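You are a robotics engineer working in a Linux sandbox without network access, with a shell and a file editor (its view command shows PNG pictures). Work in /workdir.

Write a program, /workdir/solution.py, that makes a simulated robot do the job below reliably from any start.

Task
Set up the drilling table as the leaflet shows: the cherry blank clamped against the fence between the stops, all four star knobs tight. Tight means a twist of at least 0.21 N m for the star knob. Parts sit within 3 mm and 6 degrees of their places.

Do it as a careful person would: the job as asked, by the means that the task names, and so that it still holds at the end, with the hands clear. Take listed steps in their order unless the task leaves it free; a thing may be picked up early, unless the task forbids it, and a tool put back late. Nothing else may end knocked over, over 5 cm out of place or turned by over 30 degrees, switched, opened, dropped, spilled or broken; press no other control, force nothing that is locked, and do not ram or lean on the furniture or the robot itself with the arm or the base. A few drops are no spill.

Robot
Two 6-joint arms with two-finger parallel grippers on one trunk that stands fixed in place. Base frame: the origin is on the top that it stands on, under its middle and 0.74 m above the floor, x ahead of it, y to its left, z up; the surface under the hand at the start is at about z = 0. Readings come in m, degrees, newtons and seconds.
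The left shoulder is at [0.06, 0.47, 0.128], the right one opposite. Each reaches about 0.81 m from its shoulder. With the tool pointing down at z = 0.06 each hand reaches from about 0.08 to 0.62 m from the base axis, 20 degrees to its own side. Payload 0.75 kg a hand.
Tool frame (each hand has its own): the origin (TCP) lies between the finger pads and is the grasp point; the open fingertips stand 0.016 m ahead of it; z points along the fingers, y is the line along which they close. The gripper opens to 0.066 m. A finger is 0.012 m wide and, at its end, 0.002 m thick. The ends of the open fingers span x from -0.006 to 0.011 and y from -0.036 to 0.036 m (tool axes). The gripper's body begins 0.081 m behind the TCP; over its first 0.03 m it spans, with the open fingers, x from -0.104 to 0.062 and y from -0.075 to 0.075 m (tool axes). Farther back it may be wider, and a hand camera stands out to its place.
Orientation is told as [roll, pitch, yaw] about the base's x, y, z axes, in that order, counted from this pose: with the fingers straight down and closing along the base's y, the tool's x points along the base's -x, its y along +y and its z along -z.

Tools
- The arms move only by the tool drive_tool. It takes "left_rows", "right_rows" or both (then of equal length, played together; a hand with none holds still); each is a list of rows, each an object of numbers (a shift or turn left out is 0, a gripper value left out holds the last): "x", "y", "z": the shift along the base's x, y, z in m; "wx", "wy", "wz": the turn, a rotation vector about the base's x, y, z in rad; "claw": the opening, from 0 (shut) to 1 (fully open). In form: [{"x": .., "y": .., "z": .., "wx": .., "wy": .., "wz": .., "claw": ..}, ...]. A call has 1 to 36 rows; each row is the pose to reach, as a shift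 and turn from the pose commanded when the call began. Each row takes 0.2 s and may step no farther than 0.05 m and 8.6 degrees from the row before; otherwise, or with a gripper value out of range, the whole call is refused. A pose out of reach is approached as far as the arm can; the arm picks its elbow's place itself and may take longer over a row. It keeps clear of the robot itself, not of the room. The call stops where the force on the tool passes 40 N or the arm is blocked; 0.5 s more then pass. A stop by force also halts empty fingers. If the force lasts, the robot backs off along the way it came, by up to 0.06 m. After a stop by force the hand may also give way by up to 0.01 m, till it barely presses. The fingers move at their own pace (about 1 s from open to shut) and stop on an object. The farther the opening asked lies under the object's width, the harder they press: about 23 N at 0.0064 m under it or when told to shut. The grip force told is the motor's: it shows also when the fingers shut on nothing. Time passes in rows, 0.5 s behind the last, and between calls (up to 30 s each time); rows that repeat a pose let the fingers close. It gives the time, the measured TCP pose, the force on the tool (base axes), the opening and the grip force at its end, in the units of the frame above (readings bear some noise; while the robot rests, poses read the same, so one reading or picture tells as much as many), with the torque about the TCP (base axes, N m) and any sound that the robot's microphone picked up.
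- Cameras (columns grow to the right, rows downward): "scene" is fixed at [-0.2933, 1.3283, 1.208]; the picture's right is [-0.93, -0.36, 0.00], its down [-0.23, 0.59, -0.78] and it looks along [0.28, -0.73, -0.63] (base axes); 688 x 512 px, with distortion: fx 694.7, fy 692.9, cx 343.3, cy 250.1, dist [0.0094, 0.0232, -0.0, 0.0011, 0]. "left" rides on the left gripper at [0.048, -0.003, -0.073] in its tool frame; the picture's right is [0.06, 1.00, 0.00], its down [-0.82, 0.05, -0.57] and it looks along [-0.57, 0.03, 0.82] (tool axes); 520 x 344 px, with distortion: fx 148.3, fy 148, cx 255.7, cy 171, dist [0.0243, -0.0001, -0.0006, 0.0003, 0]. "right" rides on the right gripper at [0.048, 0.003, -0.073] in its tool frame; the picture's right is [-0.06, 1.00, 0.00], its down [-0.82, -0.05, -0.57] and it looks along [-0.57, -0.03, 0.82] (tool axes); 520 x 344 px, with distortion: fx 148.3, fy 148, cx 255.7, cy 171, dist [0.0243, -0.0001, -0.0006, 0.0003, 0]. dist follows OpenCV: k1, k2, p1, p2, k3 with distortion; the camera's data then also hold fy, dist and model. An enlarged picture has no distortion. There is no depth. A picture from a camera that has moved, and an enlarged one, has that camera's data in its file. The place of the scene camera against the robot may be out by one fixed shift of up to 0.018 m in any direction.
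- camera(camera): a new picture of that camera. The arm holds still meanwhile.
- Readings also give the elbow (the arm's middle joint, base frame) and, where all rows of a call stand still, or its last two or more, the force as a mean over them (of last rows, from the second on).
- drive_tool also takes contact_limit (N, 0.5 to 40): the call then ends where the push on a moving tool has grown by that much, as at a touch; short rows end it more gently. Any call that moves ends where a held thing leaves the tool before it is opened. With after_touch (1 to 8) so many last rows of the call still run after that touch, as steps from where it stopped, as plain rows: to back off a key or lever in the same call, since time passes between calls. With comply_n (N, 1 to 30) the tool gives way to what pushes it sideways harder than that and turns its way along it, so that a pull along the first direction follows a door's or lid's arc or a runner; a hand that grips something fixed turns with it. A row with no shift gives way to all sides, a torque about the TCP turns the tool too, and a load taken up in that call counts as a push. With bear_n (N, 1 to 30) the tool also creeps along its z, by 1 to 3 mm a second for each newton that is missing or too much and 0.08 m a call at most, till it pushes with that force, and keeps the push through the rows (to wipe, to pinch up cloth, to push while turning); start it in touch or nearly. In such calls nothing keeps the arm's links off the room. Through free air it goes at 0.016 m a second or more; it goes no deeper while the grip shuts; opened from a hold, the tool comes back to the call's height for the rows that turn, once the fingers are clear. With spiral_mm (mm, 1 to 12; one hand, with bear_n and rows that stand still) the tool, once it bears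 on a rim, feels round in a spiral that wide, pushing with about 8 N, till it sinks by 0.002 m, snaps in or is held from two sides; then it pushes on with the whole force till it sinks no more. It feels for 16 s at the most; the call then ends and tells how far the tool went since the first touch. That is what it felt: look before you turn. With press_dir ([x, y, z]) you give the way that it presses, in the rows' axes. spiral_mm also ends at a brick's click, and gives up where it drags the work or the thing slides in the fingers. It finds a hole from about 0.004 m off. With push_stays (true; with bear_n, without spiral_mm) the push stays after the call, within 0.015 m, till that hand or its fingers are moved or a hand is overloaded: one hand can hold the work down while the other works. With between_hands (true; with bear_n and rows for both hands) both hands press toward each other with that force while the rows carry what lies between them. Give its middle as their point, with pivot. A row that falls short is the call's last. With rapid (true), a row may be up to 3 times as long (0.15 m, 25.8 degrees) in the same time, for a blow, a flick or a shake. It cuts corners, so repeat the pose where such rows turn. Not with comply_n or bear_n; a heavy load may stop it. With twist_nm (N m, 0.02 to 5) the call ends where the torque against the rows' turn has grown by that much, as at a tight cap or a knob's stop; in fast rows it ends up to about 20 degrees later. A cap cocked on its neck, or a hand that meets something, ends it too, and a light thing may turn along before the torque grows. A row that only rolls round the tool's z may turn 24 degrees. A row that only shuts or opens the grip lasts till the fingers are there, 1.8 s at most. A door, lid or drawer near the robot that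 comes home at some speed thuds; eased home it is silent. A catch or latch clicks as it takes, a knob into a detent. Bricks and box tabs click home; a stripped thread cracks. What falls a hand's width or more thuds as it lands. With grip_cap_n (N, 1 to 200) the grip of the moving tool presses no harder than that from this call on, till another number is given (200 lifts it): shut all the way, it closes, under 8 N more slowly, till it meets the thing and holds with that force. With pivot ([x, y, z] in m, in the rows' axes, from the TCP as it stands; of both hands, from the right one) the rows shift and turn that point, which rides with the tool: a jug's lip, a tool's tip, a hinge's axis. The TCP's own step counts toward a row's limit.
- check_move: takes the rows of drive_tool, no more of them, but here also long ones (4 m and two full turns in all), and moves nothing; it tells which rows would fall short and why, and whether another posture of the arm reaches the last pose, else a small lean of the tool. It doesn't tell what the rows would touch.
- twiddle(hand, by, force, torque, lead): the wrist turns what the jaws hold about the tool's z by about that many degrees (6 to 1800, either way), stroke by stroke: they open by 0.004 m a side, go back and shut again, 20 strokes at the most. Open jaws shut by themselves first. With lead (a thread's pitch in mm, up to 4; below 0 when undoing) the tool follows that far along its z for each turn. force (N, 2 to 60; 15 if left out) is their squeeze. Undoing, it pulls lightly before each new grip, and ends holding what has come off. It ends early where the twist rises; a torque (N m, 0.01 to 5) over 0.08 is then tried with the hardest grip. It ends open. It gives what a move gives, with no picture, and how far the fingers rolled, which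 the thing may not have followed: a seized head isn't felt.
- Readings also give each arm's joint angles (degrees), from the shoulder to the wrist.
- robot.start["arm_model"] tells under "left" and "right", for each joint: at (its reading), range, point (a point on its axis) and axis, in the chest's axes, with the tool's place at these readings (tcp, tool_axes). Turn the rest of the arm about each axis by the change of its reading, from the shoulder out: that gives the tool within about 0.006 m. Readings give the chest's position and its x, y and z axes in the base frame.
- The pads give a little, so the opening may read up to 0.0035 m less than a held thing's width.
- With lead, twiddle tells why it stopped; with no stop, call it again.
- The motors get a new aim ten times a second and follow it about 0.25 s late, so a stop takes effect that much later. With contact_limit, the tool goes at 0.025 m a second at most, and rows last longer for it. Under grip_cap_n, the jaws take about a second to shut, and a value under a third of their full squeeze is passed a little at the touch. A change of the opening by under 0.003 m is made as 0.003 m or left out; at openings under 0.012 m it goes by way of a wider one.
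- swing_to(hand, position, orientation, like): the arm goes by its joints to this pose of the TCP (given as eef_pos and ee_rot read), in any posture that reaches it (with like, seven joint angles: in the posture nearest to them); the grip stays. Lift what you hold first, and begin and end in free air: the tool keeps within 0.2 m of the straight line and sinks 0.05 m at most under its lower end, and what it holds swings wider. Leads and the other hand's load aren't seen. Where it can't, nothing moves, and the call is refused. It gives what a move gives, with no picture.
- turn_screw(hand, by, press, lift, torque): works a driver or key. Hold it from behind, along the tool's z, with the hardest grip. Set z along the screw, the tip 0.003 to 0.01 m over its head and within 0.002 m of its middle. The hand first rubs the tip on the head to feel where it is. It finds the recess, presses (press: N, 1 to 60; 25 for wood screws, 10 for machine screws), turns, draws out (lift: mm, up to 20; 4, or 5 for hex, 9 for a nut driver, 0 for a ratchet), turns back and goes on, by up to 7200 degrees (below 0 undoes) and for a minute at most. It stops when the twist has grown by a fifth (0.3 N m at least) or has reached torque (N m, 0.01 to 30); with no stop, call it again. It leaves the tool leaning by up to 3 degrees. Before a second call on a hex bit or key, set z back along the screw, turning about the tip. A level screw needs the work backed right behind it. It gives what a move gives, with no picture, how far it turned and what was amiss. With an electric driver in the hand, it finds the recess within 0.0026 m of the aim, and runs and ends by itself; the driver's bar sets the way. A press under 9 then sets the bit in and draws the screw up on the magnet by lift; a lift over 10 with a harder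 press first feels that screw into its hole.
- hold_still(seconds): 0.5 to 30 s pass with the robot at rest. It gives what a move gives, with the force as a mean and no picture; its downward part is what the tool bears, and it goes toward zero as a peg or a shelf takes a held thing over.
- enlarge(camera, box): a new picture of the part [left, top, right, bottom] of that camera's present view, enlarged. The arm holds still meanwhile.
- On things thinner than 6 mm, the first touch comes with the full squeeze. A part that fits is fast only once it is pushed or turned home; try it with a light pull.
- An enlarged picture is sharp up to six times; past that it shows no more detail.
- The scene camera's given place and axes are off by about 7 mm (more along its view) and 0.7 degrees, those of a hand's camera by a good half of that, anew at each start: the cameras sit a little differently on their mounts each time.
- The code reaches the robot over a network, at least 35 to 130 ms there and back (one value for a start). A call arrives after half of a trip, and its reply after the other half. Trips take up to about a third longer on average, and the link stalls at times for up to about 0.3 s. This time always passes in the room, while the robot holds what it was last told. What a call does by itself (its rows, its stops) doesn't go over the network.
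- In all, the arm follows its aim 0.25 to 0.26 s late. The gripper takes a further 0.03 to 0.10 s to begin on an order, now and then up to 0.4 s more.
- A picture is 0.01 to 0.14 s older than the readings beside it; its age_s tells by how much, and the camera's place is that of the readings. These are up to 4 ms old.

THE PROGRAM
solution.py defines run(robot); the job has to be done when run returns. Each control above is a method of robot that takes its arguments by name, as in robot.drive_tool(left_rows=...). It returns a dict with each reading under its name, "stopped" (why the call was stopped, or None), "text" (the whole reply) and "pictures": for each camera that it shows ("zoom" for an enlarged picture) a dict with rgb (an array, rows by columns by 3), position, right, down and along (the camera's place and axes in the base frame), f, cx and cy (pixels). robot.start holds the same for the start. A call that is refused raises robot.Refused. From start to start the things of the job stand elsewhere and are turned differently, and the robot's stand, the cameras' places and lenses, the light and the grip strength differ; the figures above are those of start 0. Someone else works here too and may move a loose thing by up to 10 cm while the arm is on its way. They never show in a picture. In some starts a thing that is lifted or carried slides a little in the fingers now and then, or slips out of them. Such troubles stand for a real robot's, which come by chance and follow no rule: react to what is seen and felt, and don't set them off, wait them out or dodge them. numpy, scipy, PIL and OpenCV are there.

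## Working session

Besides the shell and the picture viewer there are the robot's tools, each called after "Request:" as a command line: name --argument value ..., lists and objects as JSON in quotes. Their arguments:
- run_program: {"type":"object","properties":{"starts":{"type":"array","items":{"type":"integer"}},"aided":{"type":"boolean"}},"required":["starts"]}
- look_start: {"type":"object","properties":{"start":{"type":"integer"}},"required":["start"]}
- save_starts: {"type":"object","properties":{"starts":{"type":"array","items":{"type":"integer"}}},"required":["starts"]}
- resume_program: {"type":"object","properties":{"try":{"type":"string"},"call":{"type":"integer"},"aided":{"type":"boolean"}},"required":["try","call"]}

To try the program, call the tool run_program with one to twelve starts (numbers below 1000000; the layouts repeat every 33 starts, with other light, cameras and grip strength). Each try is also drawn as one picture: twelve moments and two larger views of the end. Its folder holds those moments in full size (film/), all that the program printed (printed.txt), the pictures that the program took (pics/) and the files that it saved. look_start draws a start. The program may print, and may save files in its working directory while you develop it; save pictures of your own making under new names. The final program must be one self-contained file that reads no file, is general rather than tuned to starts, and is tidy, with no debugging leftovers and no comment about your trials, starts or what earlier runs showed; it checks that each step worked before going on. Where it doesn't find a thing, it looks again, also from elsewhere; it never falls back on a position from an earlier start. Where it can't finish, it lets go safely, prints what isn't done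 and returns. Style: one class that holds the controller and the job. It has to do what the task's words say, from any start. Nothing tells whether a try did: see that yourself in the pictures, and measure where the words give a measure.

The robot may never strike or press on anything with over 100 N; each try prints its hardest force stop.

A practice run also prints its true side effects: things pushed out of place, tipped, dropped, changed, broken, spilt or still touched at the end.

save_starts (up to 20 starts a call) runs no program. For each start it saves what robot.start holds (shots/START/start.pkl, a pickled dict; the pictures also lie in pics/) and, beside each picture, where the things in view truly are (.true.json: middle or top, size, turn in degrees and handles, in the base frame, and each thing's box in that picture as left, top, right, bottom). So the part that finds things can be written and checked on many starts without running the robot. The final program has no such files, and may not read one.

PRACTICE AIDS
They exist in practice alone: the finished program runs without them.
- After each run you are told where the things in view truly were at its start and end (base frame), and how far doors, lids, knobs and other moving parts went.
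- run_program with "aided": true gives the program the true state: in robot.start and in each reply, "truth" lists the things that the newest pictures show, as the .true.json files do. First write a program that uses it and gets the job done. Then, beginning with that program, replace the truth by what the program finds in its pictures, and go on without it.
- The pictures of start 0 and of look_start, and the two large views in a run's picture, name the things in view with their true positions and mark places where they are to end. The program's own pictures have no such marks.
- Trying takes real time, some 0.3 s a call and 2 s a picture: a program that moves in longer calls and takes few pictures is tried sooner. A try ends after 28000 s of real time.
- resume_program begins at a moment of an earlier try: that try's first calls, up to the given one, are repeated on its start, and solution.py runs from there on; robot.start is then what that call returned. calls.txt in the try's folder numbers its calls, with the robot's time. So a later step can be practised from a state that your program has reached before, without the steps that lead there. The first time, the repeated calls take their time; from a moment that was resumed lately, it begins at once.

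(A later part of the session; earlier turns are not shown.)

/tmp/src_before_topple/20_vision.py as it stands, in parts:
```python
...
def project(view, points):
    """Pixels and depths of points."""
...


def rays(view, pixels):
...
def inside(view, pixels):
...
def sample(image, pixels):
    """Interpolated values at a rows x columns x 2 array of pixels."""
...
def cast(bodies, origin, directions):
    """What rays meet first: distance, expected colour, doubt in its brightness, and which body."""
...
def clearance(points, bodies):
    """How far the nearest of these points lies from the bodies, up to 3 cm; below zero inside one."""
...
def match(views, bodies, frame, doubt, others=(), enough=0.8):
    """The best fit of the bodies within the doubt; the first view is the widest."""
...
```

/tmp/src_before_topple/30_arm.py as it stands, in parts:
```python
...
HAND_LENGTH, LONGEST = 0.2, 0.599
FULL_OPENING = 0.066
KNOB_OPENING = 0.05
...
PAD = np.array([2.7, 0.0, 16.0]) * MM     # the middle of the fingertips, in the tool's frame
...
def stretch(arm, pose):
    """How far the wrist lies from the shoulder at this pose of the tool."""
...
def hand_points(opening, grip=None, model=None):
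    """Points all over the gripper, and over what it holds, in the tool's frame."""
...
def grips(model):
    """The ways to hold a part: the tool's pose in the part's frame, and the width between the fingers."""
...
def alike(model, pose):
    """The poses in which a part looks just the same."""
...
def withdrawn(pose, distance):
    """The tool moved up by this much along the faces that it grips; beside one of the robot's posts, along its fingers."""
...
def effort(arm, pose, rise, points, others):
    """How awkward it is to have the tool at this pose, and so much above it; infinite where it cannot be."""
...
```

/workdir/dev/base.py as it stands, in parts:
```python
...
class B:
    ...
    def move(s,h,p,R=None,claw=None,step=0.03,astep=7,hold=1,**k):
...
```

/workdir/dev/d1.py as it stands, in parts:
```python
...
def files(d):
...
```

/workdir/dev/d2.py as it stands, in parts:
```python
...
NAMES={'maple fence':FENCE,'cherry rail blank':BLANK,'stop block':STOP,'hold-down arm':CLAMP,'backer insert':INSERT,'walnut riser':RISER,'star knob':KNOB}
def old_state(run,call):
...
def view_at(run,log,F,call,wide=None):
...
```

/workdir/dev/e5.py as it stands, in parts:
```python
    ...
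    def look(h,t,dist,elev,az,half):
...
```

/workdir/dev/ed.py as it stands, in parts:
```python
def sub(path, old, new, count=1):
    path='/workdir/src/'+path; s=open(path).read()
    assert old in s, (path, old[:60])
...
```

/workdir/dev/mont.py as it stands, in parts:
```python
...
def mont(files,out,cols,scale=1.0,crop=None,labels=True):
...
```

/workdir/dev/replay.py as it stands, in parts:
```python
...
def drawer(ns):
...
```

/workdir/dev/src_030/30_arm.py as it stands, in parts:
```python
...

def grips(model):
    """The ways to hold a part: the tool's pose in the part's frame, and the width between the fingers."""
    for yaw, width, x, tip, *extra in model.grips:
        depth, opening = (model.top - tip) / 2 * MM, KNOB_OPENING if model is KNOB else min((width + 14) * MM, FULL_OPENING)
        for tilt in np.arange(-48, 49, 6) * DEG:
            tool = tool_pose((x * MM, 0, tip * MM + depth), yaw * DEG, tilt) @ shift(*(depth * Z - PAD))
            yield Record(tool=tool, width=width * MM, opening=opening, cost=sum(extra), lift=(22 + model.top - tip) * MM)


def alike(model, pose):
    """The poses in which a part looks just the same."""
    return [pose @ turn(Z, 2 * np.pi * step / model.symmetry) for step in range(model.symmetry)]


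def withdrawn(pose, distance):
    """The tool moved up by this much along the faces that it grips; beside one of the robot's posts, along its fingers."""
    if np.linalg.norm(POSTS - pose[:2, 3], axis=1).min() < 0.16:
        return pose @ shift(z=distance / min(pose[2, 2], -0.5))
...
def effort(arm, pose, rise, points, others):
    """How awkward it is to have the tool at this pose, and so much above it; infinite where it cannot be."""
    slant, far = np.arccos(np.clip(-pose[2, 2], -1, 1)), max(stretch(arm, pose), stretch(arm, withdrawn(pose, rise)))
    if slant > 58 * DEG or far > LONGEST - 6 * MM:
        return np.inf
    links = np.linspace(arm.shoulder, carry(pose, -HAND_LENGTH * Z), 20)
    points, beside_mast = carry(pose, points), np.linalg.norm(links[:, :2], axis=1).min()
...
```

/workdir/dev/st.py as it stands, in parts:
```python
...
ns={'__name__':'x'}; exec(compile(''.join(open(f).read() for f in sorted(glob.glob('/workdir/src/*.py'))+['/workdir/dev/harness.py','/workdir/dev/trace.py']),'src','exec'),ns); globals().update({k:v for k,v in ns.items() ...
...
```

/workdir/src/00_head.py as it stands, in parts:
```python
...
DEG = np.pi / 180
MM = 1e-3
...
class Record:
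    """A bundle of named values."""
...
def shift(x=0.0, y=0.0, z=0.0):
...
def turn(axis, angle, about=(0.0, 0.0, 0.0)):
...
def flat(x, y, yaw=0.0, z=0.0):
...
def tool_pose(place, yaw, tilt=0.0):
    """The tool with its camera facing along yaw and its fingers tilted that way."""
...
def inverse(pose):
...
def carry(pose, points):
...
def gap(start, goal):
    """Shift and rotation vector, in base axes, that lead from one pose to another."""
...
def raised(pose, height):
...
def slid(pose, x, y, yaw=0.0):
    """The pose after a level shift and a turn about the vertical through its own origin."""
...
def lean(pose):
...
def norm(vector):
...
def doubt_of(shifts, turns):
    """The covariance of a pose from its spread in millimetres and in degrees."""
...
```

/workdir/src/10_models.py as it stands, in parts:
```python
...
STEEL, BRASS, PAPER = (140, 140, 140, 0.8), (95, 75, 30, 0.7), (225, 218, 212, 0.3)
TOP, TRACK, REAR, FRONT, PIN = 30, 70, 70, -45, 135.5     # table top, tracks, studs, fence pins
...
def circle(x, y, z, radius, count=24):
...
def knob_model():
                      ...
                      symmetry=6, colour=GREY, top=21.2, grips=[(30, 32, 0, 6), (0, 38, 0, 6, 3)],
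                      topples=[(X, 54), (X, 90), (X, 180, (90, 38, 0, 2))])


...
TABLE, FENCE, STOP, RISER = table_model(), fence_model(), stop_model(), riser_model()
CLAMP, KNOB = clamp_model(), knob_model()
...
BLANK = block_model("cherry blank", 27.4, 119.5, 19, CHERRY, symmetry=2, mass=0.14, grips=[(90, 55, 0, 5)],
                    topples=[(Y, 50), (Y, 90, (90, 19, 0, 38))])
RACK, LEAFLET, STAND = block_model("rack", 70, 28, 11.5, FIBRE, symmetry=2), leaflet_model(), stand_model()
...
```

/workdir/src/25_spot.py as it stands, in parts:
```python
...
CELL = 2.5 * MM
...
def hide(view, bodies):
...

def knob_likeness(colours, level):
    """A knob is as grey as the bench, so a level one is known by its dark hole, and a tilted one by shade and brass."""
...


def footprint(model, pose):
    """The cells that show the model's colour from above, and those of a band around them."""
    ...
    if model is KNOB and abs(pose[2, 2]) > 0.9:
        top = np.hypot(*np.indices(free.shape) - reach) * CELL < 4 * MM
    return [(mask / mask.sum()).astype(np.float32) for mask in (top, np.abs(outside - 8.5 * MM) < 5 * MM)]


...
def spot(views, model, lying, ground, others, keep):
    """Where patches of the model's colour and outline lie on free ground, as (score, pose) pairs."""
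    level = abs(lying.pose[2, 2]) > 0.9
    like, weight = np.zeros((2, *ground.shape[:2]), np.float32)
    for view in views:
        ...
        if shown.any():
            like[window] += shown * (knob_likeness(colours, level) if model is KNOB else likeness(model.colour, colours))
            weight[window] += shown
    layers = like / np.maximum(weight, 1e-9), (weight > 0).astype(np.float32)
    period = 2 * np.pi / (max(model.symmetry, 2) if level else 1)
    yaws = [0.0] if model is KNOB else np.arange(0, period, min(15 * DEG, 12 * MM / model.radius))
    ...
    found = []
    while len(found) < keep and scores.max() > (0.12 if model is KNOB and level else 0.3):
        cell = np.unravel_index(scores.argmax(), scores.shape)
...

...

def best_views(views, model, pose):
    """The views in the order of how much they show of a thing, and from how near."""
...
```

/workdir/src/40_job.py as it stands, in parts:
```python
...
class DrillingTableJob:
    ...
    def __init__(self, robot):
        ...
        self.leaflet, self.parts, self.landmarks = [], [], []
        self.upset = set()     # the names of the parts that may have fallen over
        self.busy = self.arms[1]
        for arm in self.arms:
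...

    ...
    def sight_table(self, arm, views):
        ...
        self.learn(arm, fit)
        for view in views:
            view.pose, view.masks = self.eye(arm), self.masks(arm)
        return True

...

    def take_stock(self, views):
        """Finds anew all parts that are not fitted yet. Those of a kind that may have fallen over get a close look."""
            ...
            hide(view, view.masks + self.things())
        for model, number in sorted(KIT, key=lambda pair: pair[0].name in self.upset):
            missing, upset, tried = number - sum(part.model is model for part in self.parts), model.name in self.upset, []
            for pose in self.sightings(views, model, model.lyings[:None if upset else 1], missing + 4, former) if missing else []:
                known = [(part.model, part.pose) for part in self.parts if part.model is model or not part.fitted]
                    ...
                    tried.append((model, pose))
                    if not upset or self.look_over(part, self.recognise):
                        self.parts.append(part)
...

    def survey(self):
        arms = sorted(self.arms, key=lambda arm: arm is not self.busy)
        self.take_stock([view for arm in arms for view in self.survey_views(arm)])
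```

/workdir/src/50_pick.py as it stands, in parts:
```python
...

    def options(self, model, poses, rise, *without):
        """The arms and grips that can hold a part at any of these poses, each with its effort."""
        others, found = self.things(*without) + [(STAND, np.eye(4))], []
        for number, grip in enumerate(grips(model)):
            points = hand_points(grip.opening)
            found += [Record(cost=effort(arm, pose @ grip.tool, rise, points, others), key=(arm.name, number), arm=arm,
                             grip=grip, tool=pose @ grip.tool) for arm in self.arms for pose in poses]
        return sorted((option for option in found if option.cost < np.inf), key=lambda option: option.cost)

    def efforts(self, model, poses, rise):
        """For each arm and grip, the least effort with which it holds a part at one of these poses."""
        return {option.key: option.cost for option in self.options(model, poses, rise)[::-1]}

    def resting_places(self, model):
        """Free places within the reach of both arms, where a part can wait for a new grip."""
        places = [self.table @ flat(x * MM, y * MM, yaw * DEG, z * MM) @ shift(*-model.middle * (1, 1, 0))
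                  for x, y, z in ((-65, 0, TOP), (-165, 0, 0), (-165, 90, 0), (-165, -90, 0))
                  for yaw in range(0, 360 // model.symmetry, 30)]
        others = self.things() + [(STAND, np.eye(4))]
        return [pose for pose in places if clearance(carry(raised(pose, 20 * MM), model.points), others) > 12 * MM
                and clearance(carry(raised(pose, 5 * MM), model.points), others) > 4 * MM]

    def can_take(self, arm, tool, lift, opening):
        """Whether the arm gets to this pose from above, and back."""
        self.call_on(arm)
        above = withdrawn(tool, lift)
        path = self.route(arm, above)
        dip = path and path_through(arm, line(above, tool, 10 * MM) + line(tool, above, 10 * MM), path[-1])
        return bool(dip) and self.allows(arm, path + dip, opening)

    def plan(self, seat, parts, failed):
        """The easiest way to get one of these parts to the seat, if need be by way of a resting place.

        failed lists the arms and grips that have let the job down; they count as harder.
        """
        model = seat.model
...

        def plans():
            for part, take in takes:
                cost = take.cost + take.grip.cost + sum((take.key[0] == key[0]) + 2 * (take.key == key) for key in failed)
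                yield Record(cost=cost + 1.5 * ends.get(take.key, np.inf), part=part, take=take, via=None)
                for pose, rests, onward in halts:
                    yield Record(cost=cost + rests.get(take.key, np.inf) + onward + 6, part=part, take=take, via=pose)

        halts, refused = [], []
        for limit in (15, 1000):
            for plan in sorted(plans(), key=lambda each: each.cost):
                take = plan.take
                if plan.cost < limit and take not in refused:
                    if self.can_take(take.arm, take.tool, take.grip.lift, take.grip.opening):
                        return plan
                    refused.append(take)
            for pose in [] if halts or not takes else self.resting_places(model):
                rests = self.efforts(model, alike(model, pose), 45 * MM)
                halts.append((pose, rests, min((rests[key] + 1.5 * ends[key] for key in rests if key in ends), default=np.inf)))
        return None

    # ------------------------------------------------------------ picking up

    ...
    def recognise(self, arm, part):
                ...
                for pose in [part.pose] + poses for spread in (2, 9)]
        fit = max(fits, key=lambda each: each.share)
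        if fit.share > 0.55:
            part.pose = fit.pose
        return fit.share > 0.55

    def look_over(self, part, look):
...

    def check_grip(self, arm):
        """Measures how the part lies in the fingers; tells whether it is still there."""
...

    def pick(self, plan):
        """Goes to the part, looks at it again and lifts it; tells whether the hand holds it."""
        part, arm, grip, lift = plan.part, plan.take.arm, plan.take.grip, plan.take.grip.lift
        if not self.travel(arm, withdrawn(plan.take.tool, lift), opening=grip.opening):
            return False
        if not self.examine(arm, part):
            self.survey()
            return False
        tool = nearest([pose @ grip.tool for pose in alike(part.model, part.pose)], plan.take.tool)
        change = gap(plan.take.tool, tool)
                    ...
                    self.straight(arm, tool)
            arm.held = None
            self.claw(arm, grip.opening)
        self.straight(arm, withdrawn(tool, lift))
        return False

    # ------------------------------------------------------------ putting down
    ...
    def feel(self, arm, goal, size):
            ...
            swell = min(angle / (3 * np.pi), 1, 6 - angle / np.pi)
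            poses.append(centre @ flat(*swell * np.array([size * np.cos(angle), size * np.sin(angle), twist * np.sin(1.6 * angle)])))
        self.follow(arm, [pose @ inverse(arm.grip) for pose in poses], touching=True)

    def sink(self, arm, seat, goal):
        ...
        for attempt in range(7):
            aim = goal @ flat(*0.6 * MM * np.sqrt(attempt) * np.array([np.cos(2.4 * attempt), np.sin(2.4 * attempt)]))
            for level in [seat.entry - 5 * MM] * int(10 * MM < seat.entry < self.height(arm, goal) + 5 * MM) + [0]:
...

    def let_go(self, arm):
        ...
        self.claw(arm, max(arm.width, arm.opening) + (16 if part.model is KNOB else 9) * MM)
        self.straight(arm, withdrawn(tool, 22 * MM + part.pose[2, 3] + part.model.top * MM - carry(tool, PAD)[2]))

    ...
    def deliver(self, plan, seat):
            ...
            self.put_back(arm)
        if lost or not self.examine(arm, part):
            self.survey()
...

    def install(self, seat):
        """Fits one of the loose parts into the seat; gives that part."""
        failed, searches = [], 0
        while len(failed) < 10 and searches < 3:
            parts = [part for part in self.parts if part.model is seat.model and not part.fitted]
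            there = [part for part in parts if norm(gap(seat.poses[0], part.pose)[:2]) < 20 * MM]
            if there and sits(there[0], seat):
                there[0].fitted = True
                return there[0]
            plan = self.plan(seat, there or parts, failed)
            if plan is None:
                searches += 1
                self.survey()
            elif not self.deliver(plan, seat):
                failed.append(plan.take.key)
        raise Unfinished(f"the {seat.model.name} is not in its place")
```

View /workdir/v/m1.png

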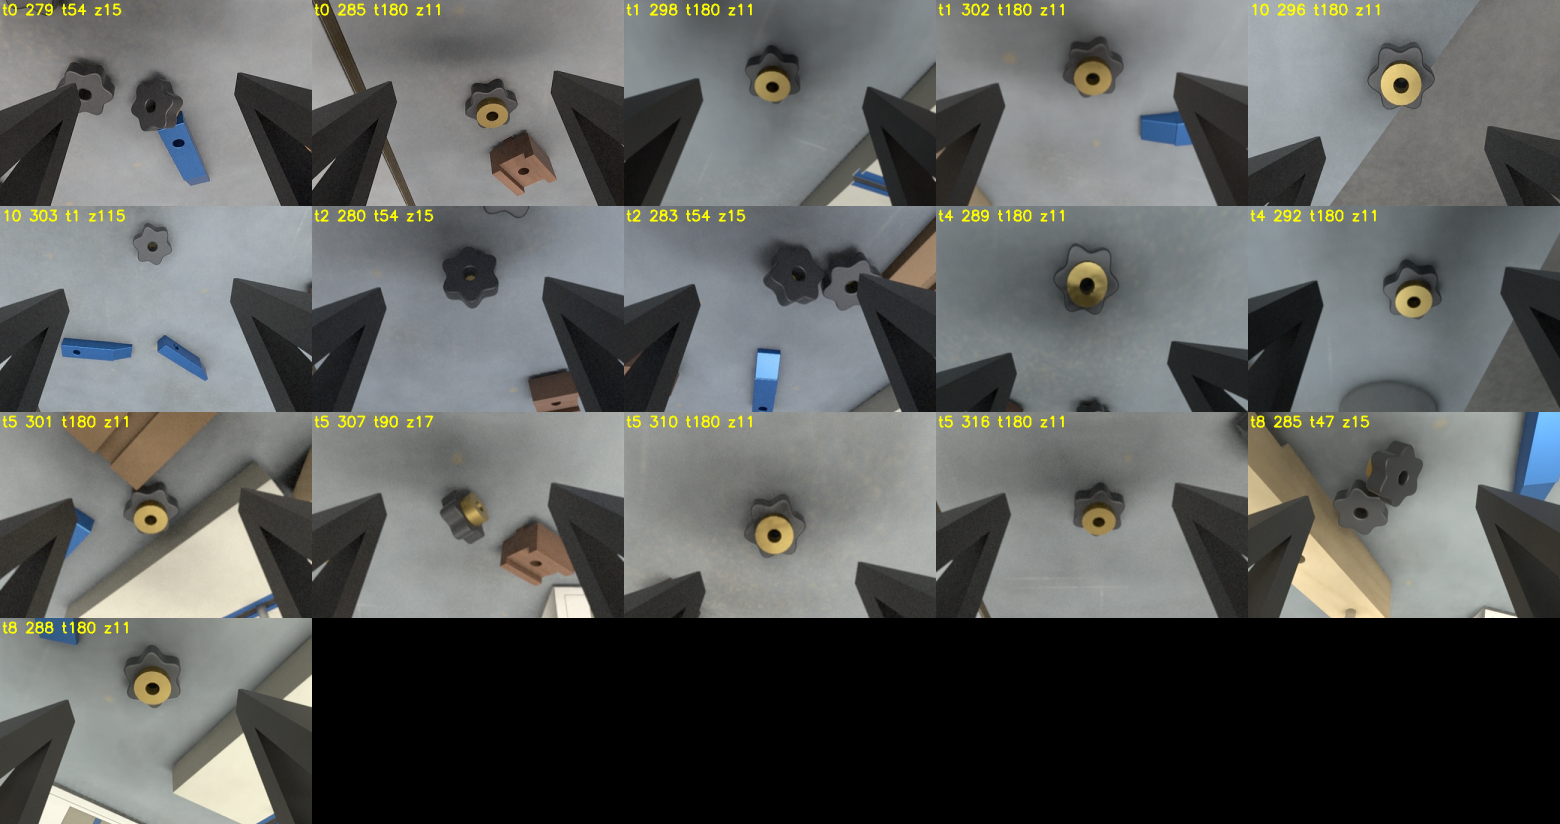

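```bash
cd /workdir; cat > dev/d4.py <<'E'
import sys; sys.path.insert(0,'/workdir/dev')
from d2 import *
draw=drawer(ns); ims=[]
for run,n in (('031_start0',279),('031_start2',280),('031_start2',283),('031_start5',307),('031_start8',285)):
    log,F=files('/workdir/runs/'+run); t=None
    for l in open('/workdir/runs/'+run+'/trace.txt',errors='ignore'):
        if l.startswith('TRUTH'): t=eval(l[6:])
        if l.startswith('VIEW %d '%n): break
    wide=view_at(run,log,F,n-1); close=view_at(run,log,F,n,wide); res=[]
    for axis in (X,Y):
        best=None
        p=turn(axis,t['tilt']*DEG)@shift(*-KNOB.middle)
        for yaw in range(0,360,30):
            pose=shift(*t['centre'])@turn(Z,yaw*DEG)@p
            f=match([wide,close],[(KNOB,pose)],shift(*t['centre']),doubt_of((9,9,2),(3,3,10)),[]); f.pose=f.move@pose
            if best is None or f.share>best.share: best=f
        down=best.pose[2,:2]; print(run,n,axis,'%.2f'%best.share,lean(best.pose)/DEG,np.arctan2(down[1],down[0])/DEG%60,carry(best.pose,KNOB.middle)/MM,t['centre'])
        ims.append(draw(close,[(KNOB,best.pose)],text='%s %.2f'%(axis,best.share)))
mont(ims,'/workdir/v/m1.png',4,0.75)
E
python3 dev/d4.py
```

```text
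031_start0 279 [1. 0. 0.] 0.55 51.811154367471495 8.061966965244082 [ 351.5029 -314.019    17.6147] [0.337, -0.325, 0.015]
031_start0 279 [0. 1. 0.] 0.65 55.4737781806115 59.52608484713369 [ 352.1287 -313.9029   17.711 ] [0.337, -0.325, 0.015]
031_start2 280 [1. 0. 0.] 0.55 51.94955970616588 5.4364443481896245 [ 370.4821 -416.7023   16.5245] [0.379, -0.419, 0.015]
031_start2 280 [0. 1. 0.] 0.63 52.13900036634122 59.72489888981343 [ 370.4914 -417.2478   16.9049] [0.379, -0.419, 0.015]
031_start2 283 [1. 0. 0.] 0.47 54.378668345039955 53.94266919393371 [ 350.9275 -264.1317   17.1314] [0.36, -0.265, 0.015]
031_start2 283 [0. 1. 0.] 0.54 52.63556361963511 0.8336855881079259 [ 351.4941 -263.0906   16.4357] [0.36, -0.265, 0.015]
031_start5 307 [1. 0. 0.] 0.32 83.98551451945005 28.313639825947334 [ 555.2303 -346.2461   17.9253] [0.545, -0.348, 0.017]
031_start5 307 [0. 1. 0.] 0.53 89.28577631950326 58.929126029800784 [ 560.2579 -342.7562   16.0476] [0.545, -0.348, 0.017]
031_start8 285 [1. 0. 0.] 0.60 45.39106288946601 49.464649968341746 [ 438.7638 -344.5416   15.7565] [0.453, -0.333, 0.015]
031_start8 285 [0. 1. 0.] 0.63 46.41982991705667 54.57363249318368 [ 439.0208 -344.4833   15.3426] [0.453, -0.333, 0.015]
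```

View /workdir/v/m1.png

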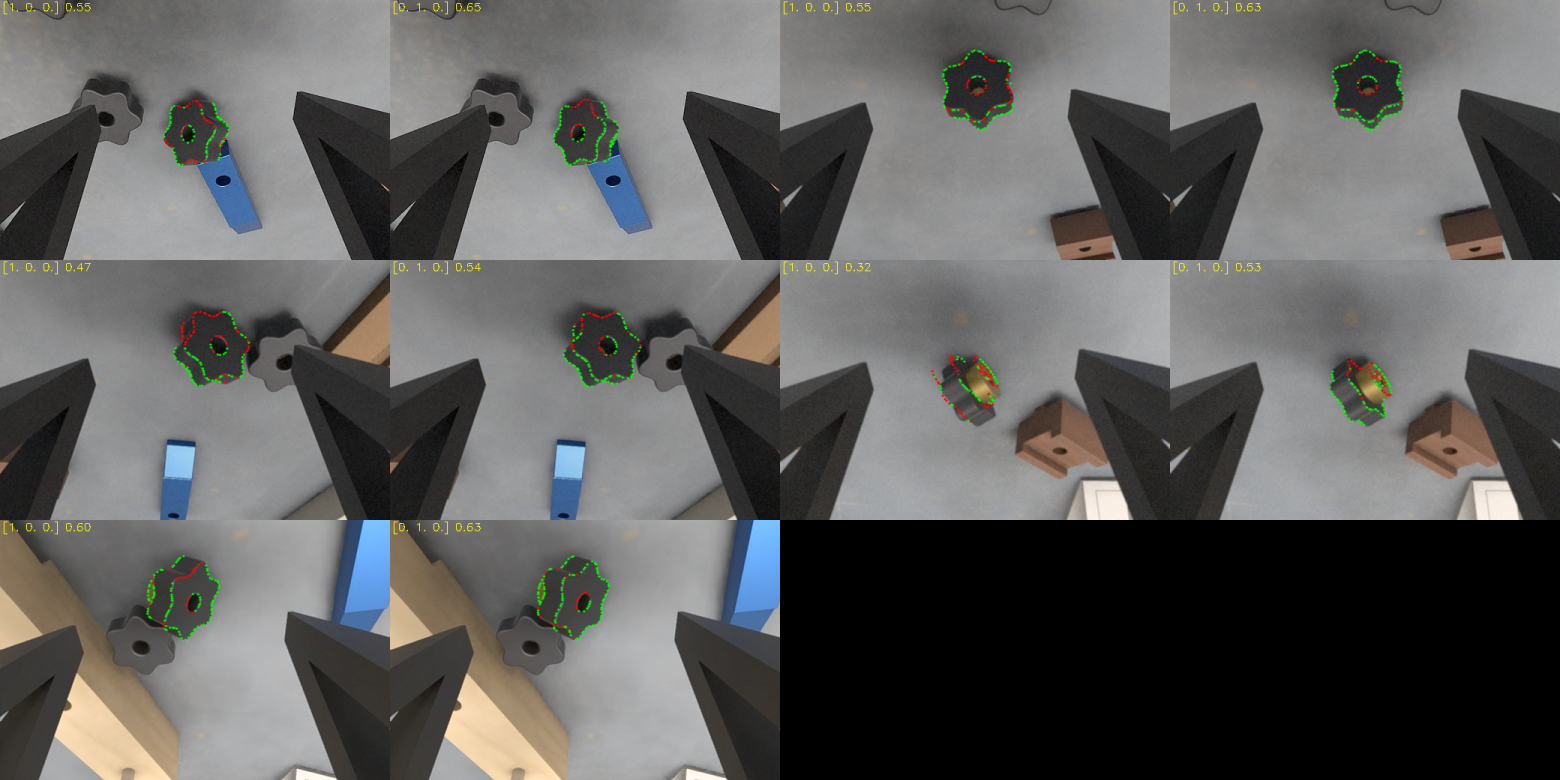

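```bash
cd /workdir; cat dev/ed.py; python3 - <<'E'
import sys; sys.path.insert(0,'/workdir/dev')
import re
def sub(f,a,b):
    p='/workdir/src/'+f; s=open(p).read(); assert s.count(a)==1,(f,a,s.count(a)); open(p,'w').write(s.replace(a,b))
def between(f,a,b,new):
    p='/workdir/src/'+f; s=open(p).read(); i=s.index(a); j=s.index(b,i); open(p,'w').write(s[:i]+new+s[j:])
sub('10_models.py','topples=[(X, 54), (X, 90), (X, 180, (90, 38, 0, 2))])','topples=[(Y, 54), (Y, 90), (Y, 180, (0, 38, 0, 2))])')
between('25_spot.py','def knob_likeness','def footprint','''def knob_likeness(colours, upright):
    """A knob is nearly as grey as the bench: it is known by its dark hole, by its brass hub or by its shade."""
    light = np.log(np.maximum(colours.mean(2), 0) + 5)
    if upright > 0.9:
        return np.clip((cv2.erode(light, cv2.circle(np.zeros((9, 9), np.uint8), (4, 4), 4, 1)) - light) / 0.6, 0, 1)
    shade = np.clip((cv2.morphologyEx(light, cv2.MORPH_CLOSE, np.ones((21, 21), np.uint8)) - light) / 0.5 - 0.4, 0, 1)
    return np.maximum(likeness(BRASS, colours), shade * (upright > -0.9))


''')
sub('25_spot.py','* CELL < 4 * MM','* CELL < (4 if pose[2, 2] > 0 else 10) * MM')
sub('25_spot.py','''    level = abs(lying.pose[2, 2]) > 0.9
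''','''    upright = lying.pose[2, 2]
''')
sub('25_spot.py','knob_likeness(colours, level) if','knob_likeness(colours, upright) if')
sub('25_spot.py','(max(model.symmetry, 2) if level else 1)','(max(model.symmetry, 2) if abs(upright) > 0.9 else 1)')
sub('25_spot.py','model is KNOB and level else 0.3','model is KNOB and upright > 0.9 else 0.3')
between('30_arm.py','def grips(model)','def alike','''def grips(model):
    """The ways to hold a part: the tool's pose in the part's frame, and the width between the fingers."""
    for lying in model.lyings:
        for yaw, width, x, tip, *extra in lying.grips:
            depth = (lying.top - tip) / 2 * MM
            opening = KNOB_OPENING if model is KNOB else min((width + 14) * MM, FULL_OPENING)
            for tilt in np.arange(-48, 49, 6) * DEG:
                tool = tool_pose((x * MM, 0, tip * MM + depth), yaw * DEG, tilt) @ shift(*(depth * Z - PAD))
                yield Record(tool=inverse(lying.pose) @ tool, width=width * MM, opening=opening, cost=sum(extra))


def headroom(part, tool):
    """How far the tool has to draw back from this pose to be well clear of the part."""
    return carry(part.pose, part.model.points)[:, 2].max() - carry(tool, PAD)[2] + 22 * MM


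''')
sub('30_arm.py','''    slant, far = np.arccos(np.clip(-pose[2, 2], -1, 1)), max(stretch(arm, pose), stretch(arm, withdrawn(pose, rise)))
    if slant > 58 * DEG or far > LONGEST - 6 * MM:
        return np.inf
''','''    slant = np.pi - lean(pose)
    far = max(stretch(arm, pose), stretch(arm, withdrawn(pose, rise))) if slant < 58.5 * DEG else np.inf
    if far > LONGEST - 6 * MM:
        return np.inf
''')
sub('40_job.py','''        self.upset = set()     # the names of the parts that may have fallen over
''','')
between('40_job.py','    def take_stock','        for view in views:\n            hide(view, view.masks + self','''    def take_stock(self, views, upset):
        """Finds anew all parts that are not fitted yet. Those of the kind that may have fallen over get a close look."""
        former = [part for part in self.parts if not part.fitted]
        self.parts = [part for part in self.parts if part.fitted]
''')
sub('40_job.py','''key=lambda pair: pair[0].name in self.upset):
            missing, upset, tried = number - sum(part.model is model for part in self.parts), model.name in self.upset, []
            for pose in self.sightings(views, model, model.lyings[:None if upset else 1], missing + 4, former) if missing else []:''',
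'''key=lambda pair: pair[0] is upset):
            missing, tried = number - sum(part.model is model for part in self.parts), []
            lyings = model.lyings if model is upset else model.lyings[:1]
            for pose in self.sightings(views, model, lyings, missing + 4, former) if missing else []:''')
sub('40_job.py','if not upset or self.look_over','if model is not upset or self.look_over')
sub('40_job.py','def survey(self):','def survey(self, upset=None):')
sub('40_job.py','for view in self.survey_views(arm)])','for view in self.survey_views(arm)], upset)')
between('50_pick.py','    def options','    def can_take','''    def options(self, model, poses, rise, *without):
        """The arms and grips that can hold a part at any of these poses, each with its effort."""
        others, found = self.things(*without) + [(STAND, np.eye(4))], []
        for number, grip in enumerate(grips(model)):
            points = hand_points(grip.opening)
            found += [Record(cost=effort(arm, pose @ grip.tool, rise, points, others), key=(arm.name, number), arm=arm,
                             grip=grip, tool=pose @ grip.tool) for arm in self.arms for pose in poses]
        return sorted((option for option in found if option.cost < np.inf), key=lambda option: option.cost)

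    def efforts(self, model, poses, rise):
        """For each arm and grip, the least effort with which it holds a part at one of these poses."""
        return {option.key: option.cost for option in self.options(model, poses, rise)[::-1]}

    def resting_places(self, model, lying):
        """Free places where a part can wait for a new grip; an upright one waits within the reach of both arms."""
        upright, others = lying is model.lyings[0], self.things() + [(STAND, np.eye(4))]
        spots = [self.table @ shift(x * MM, y * MM, z * MM) for x, y, z in ((-65, 0, TOP), (-165, 0, 0), (-165, 90, 0), (-165, -90, 0))]
        places = [spot @ turn(Z, yaw * DEG) @ lying.pose for spot in spots
                  for yaw in range(0, 360 // model.symmetry if upright else 360, 30)]
        return [pose for pose in places if clearance(carry(raised(pose, 20 * MM), model.points), others) > 12 * MM
                and clearance(carry(raised(pose, 5 * MM), model.points), others) > 4 * MM]

    def halts(self, model, lyings, ends):
        """Resting places, each with the efforts of the grips there and with the least effort from there to the seat."""
        found, ahead = [], {key: 1.5 * cost for key, cost in ends.items()}
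        for lying in lyings:
            for pose in self.resting_places(model, lying):
                rests = self.efforts(model, alike(model, pose), 45 * MM)
                onward = 6 + min((rests[key] + ahead[key] for key in rests if key in ahead), default=np.inf)
                found.append(Record(pose=pose, costs={key: cost + onward for key, cost in rests.items()}))
            for halt in found:
                ahead.update({key: cost for key, cost in halt.costs.items() if cost < ahead.get(key, np.inf)})
        return found

''')
between('50_pick.py','        def plans():','    # ------------------------------------------------------------ picking','''        def plans():
            for part, take in takes:
                cost = take.cost + take.grip.cost + sum((take.key[0] == key[0]) + 2 * (take.key == key) for key in failed)
                yield Record(cost=cost + 1.5 * ends.get(take.key, np.inf), part=part, take=take, via=None)
                for halt in halts:
                    if toppled(part.pose) or not toppled(halt.pose):
                        yield Record(cost=cost + halt.costs.get(take.key, np.inf), part=part, take=take, via=halt.pose)

        halts, refused = [], []
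        for limit in (15, 1000):
            for plan in sorted(plans(), key=lambda each: each.cost):
                take = plan.take
                if plan.cost < limit and take not in refused:
                    if self.can_take(take.arm, take.tool, headroom(plan.part, take.tool), take.grip.opening):
                        return plan
                    refused.append(take)
            if takes and not halts:
                halts = self.halts(model, model.lyings if all(toppled(part.pose) for part, _ in takes) else model.lyings[:1], ends)
        return None

''')
sub('50_pick.py','''        part, arm, grip, lift = plan.part, plan.take.arm, plan.take.grip, plan.take.grip.lift
''','''        part, arm, grip, lift = plan.part, plan.take.arm, plan.take.grip, headroom(plan.part, plan.take.tool)
''')
sub('50_pick.py','''        if not self.examine(arm, part):
            self.survey()
            return False
        tool = nearest''','''        if not self.examine(arm, part):
            self.survey(part.model)
            return False
        tool = nearest''')
sub('50_pick.py','''            arm.held = None
            self.claw(arm, grip.opening)
        self.straight(arm, withdrawn(tool, lift))
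        return False
''','''            arm.held, part.pose = None, arm.source
            self.claw(arm, grip.opening)
        self.straight(arm, withdrawn(tool, lift))
        self.find_again(part)
        return False
''')
sub('50_pick.py','''    def check_grip(self, arm):''','''    def find_again(self, part):
        """Looks for a part that may have slipped or tipped: first where it was, then all over the bench."""
        if not self.look_over(part, self.recognise):
            self.survey(part.model)

    def check_grip(self, arm):''')
sub('50_pick.py','''            poses.append(centre @ flat(*swell * np.array([size * np.cos(angle), size * np.sin(angle), twist * np.sin(1.6 * angle)])))''',
'''            poses.append(slid(centre, *swell * np.array([size * np.cos(angle), size * np.sin(angle), twist * np.sin(1.6 * angle)])))''')
sub('50_pick.py','aim = goal @ flat(*0.6','aim = slid(goal, *0.6')
sub('50_pick.py','withdrawn(tool, 22 * MM + part.pose[2, 3] + part.model.top * MM - carry(tool, PAD)[2])','withdrawn(tool, headroom(part, tool))')
between('50_pick.py','        if lost or not self.examine','    def install','''        if lost:
            self.survey(part.model)
        elif toppled(part.pose) or not self.examine(arm, part):
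            self.find_again(part)
        return sunk and (plan.via is not None or sits(part, seat))

''')
between('50_pick.py','        failed, searches = [], 0','        raise Unfinished','''        failed, searches = [], 0
        for _ in range(18):
            parts = [part for part in self.parts if part.model is seat.model and not part.fitted]
            there = [part for part in parts if norm(gap(seat.poses[0], part.pose)[:2]) < 20 * MM]
            if there and sits(there[0], seat):
                there[0].fitted = True
                return there[0]
            plan = self.plan(seat, there or parts, failed)
            if plan is None:
                searches += 1
                if searches > 3:
                    break
                self.survey(seat.model)
            elif not self.deliver(plan, seat):
                failed.append(plan.take.key)
''')
E
./mk.sh x8; cat > dev/d5.py <<'E'
# offline test of recognise() on the close views of the drop runs
import sys; sys.path.insert(0,'/workdir/dev')
from d2 import *
draw=drawer(ns); ims=[]; rng=np.random.default_rng(1)
for d in sorted(glob.glob('/workdir/runs/031_*')):
    run=d.split('/')[-1]; log,F=files(d); t=None
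    for l in open(d+'/trace.txt',errors='ignore'):
        if l.startswith('TRUTH'): t=eval(l[6:])
        if l.startswith('VIEW') and t['name'] in NAMES and any(a in l for a in sys.argv[1:]) and t['centre'][2]<.08:
            n=int(l.split()[1]); model=NAMES[t['name']]; job=old_state(run,n); job.parts=[p for p in job.parts if p.fitted]
            wide=view_at(run,log,F,n-1); close=view_at(run,log,F,n,wide); job.views_of=lambda *a:[wide,close]
            part=Record(model=model,pose=flat(*t['centre'][:2],rng.uniform(0,6))@model.lyings[0].pose,fitted=False); t0=time.time()
            fits=[]; i0=ns['identify']
            def ident(*a): fits.append(i0(*a)); return fits[-1]
            ns['identify']=ident; ok=job.recognise(None,part); ns['identify']=i0
            wrong=max([f.share for f in fits if norm(f.pose[2,:3]**2*np.sign(f.pose[2,2]+.5)-part.pose[2,:3]**2*np.sign(part.pose[2,2]+.5))>.3 and model is not KNOB or abs(lean(f.pose)-lean(part.pose))>20*DEG],default=0)
            s='%s %d %s t%d z%.0f | %s %.2f (%.2f) t%.0f z%.0f'%(run[9:],n,model.name[-6:],t['tilt'],t['centre'][2]*1e3,ok,max(f.share for f in fits),wrong,lean(part.pose)/DEG,carry(part.pose,model.middle)[2]/MM)
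            print(s,'%.0fs'%(time.time()-t0),flush=True); ims.append(draw(wide if model in(FENCE,BLANK) else close,[(model,part.pose)],text=s))
mont(ims[:24],'/workdir/v/m1.png',4,0.75)
E
python3 dev/d5.py knob stop clamp arm riser insert blank fence
```

```text
def sub(path, old, new, count=1):
    path='/workdir/src/'+path; s=open(path).read()
    assert old in s, (path, old[:60])
    open(path,'w').write(s.replace(old,new,count))
def between(path, a, b, new):
    path='/workdir/src/'+path; s=open(path).read(); i=s.index(a); j=s.index(b,i) if b else len(s)
    open(path,'w').write(s[:i]+new+s[j:])
0 275  blank t16 z43 | True 0.81 (0.29) t17 z41 3s
0 279 r knob t54 z15 | True 0.64 (0.40) t56 z19 4s
0 282  riser t5 z15 | True 0.89 (0.49) t0 z16 5s
0 285 r knob t180 z11 | True 0.68 (0.67) t179 z14 4s
1 289  block t90 z15 | True 0.69 (0.47) t90 z14 2s
1 292  block t90 z15 | True 0.74 (0.62) t90 z14 1s
1 295  blank t90 z28 | True 0.75 (0.66) t90 z26 3s
1 298 r knob t180 z11 | True 0.58 (0.57) t179 z13 4s
1 302 r knob t180 z11 | True 0.59 (0.56) t1 z5 2s
10 286  fence t90 z20 | True 0.89 (0.82) t90 z21 5s
10 289  block t90 z15 | True 0.78 (0.50) t90 z14 2s
10 293  riser t19 z15 | True 0.85 (0.37) t19 z16 5s
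10 296 r knob t180 z11 | True 0.69 (0.65) t3 z5 5s
10 300 wn arm t90 z11 | True 0.74 (0.56) t90 z8 3s
2 277  fence t90 z20 | True 0.82 (0.82) t10 z32 4s
2 280 r knob t54 z15 | True 0.62 (0.42) t57 z18 2s
2 283 r knob t54 z15 | False 0.54 (0.54) t0 z11 4s
2 287  blank t18 z68 | True 0.90 (0.35) t18 z68 3s
2 290  block t90 z15 | True 0.76 (0.31) t90 z14 3s
2 293 insert t1 z40 | False 0.00 (0.00) t0 z9 0s
4 286  riser t180 z15 | True 0.69 (0.36) t180 z14 5s
4 289 r knob t180 z11 | True 0.63 (0.59) t2 z7 5s
4 292 r knob t180 z11 | True 0.60 (0.59) t2 z6 5s
4 295 wn arm t154 z19 | True 0.69 (0.64) t147 z12 5s
4 299  fence t90 z20 | True 0.90 (0.81) t90 z20 5s
5 291  block t90 z15 | True 0.73 (0.23) t90 z13 3s
5 294 insert t180 z9 | True 0.82 (0.27) t1 z6 1s
5 297  fence t47 z34 | True 0.82 (0.73) t23 z64 6s
5 301 r knob t180 z11 | True 0.57 (0.55) t56 z45 5s
5 304  riser t19 z15 | True 0.73 (0.43) t19 z16 5s
5 307 r knob t90 z17 | False 0.53 (0.53) t0 z11 4s
5 310 r knob t180 z11 | True 0.62 (0.52) t3 z5 5s
5 313  riser t90 z20 | True 0.75 (0.35) t90 z20 5s
5 316 r knob t180 z11 | True 0.61 (0.60) t1 z5 4s
8 285 r knob t47 z15 | False 0.31 (0.31) t0 z11 1s
8 288 r knob t180 z11 | True 0.68 (0.65) t1 z6 2s
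8 292 wn arm t180 z8 | True 0.72 (0.64) t179 z6 4s
```

```bash
cd /workdir; python3 - <<'E'
import sys; sys.path.insert(0,'/workdir/dev')
from ed import *
sub('25_spot.py','def best_views','''def likeliest(view, model, fits, others):
    """Of the fits of a thing, the one that agrees best with the view in its edges and its colour."""
    hue = BRASS if model is KNOB else model.colour
    corners = np.clip(project(view, np.vstack([carry(fit.pose, model.corners) for fit in fits]))[0], 0, view.size - 1)
    pixels = np.stack(np.meshgrid(*np.linspace(corners.min(0), corners.max(0), 80).T), -1)
    seen, ways = likeness(hue, sample(view.rgb, pixels)), rays(view, pixels).reshape(-1, 3)
    drawn = [cast([(model, fit.pose)] + others + view.masks, view.pose[:3, 3], ways) for fit in fits]
    area = max(np.median([np.sum(each.owner == 0) for each in drawn]), 1)
    misses = [np.abs(likeness(hue, each.colour.reshape(80, 80, 3)) - seen)[inside(view, pixels)].sum() / area for each in drawn]
    return max(zip(fits, misses), key=lambda pair: pair[0].share - pair[1] / 2)[0]


def best_views''')
sub('50_pick.py','''        fit = max(fits, key=lambda each: each.share)
        if fit.share > 0.55:
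            part.pose = fit.pose
        return fit.share > 0.55
''','''        fits = [fit for fit in fits if fit.share > 0.48 and fit.count >= 30]
        if fits:
            part.pose = likeliest(views[0], model, fits, others).pose
        return bool(fits)
''')
E
sed -i 's/ims\[:24\]/ims[:40]/; s/,4,0.75)/,6,0.52)/' dev/d5.py; python3 dev/d5.py knob stop clamp arm riser insert blank fence
```

```text
0 275  blank t16 z43 | True 0.81 (0.29) t17 z41 3s
0 279 r knob t54 z15 | True 0.64 (0.40) t56 z19 4s
0 282  riser t5 z15 | True 0.89 (0.49) t0 z16 5s
0 285 r knob t180 z11 | True 0.68 (0.67) t179 z14 4s
1 289  block t90 z15 | True 0.69 (0.47) t90 z14 2s
1 292  block t90 z15 | True 0.74 (0.62) t90 z14 1s
1 295  blank t90 z28 | True 0.75 (0.66) t90 z27 4s
1 298 r knob t180 z11 | True 0.58 (0.57) t179 z13 3s
1 302 r knob t180 z11 | True 0.59 (0.59) t178 z14 2s
10 286  fence t90 z20 | True 0.89 (0.82) t90 z21 4s
10 289  block t90 z15 | True 0.78 (0.50) t90 z14 2s
10 293  riser t19 z15 | True 0.85 (0.37) t19 z16 5s
10 296 r knob t180 z11 | True 0.69 (0.69) t178 z16 4s
10 300 wn arm t90 z11 | True 0.74 (0.56) t90 z8 2s
2 277  fence t90 z20 | True 0.82 (0.82) t90 z19 3s
2 280 r knob t54 z15 | True 0.62 (0.42) t57 z18 2s
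2 283 r knob t54 z15 | True 0.54 (0.40) t56 z18 3s
2 287  blank t18 z68 | True 0.90 (0.35) t18 z68 3s
2 290  block t90 z15 | True 0.76 (0.31) t90 z14 2s
2 293 insert t1 z40 | False 0.00 (0.00) t0 z9 0s
4 286  riser t180 z15 | True 0.69 (0.36) t180 z14 5s
4 289 r knob t180 z11 | True 0.63 (0.63) t178 z16 4s
4 292 r knob t180 z11 | True 0.60 (0.60) t178 z14 4s
4 295 wn arm t154 z19 | True 0.69 (0.64) t147 z12 4s
4 299  fence t90 z20 | True 0.90 (0.81) t90 z20 5s
5 291  block t90 z15 | True 0.73 (0.23) t90 z13 2s
5 294 insert t180 z9 | True 0.82 (0.27) t1 z6 1s
5 297  fence t47 z34 | True 0.82 (0.73) t23 z64 5s
5 301 r knob t180 z11 | True 0.57 (0.57) t178 z13 5s
5 304  riser t19 z15 | True 0.73 (0.43) t19 z16 5s
5 307 r knob t90 z17 | True 0.53 (0.29) t89 z17 4s
5 310 r knob t180 z11 | True 0.62 (0.62) t177 z16 4s
5 313  riser t90 z20 | True 0.75 (0.35) t90 z20 5s
5 316 r knob t180 z11 | True 0.61 (0.61) t176 z14 4s
8 285 r knob t47 z15 | False 0.31 (0.31) t0 z11 1s
8 288 r knob t180 z11 | True 0.68 (0.68) t179 z14 2s
8 292 wn arm t180 z8 | True 0.72 (0.64) t179 z6 4s
```

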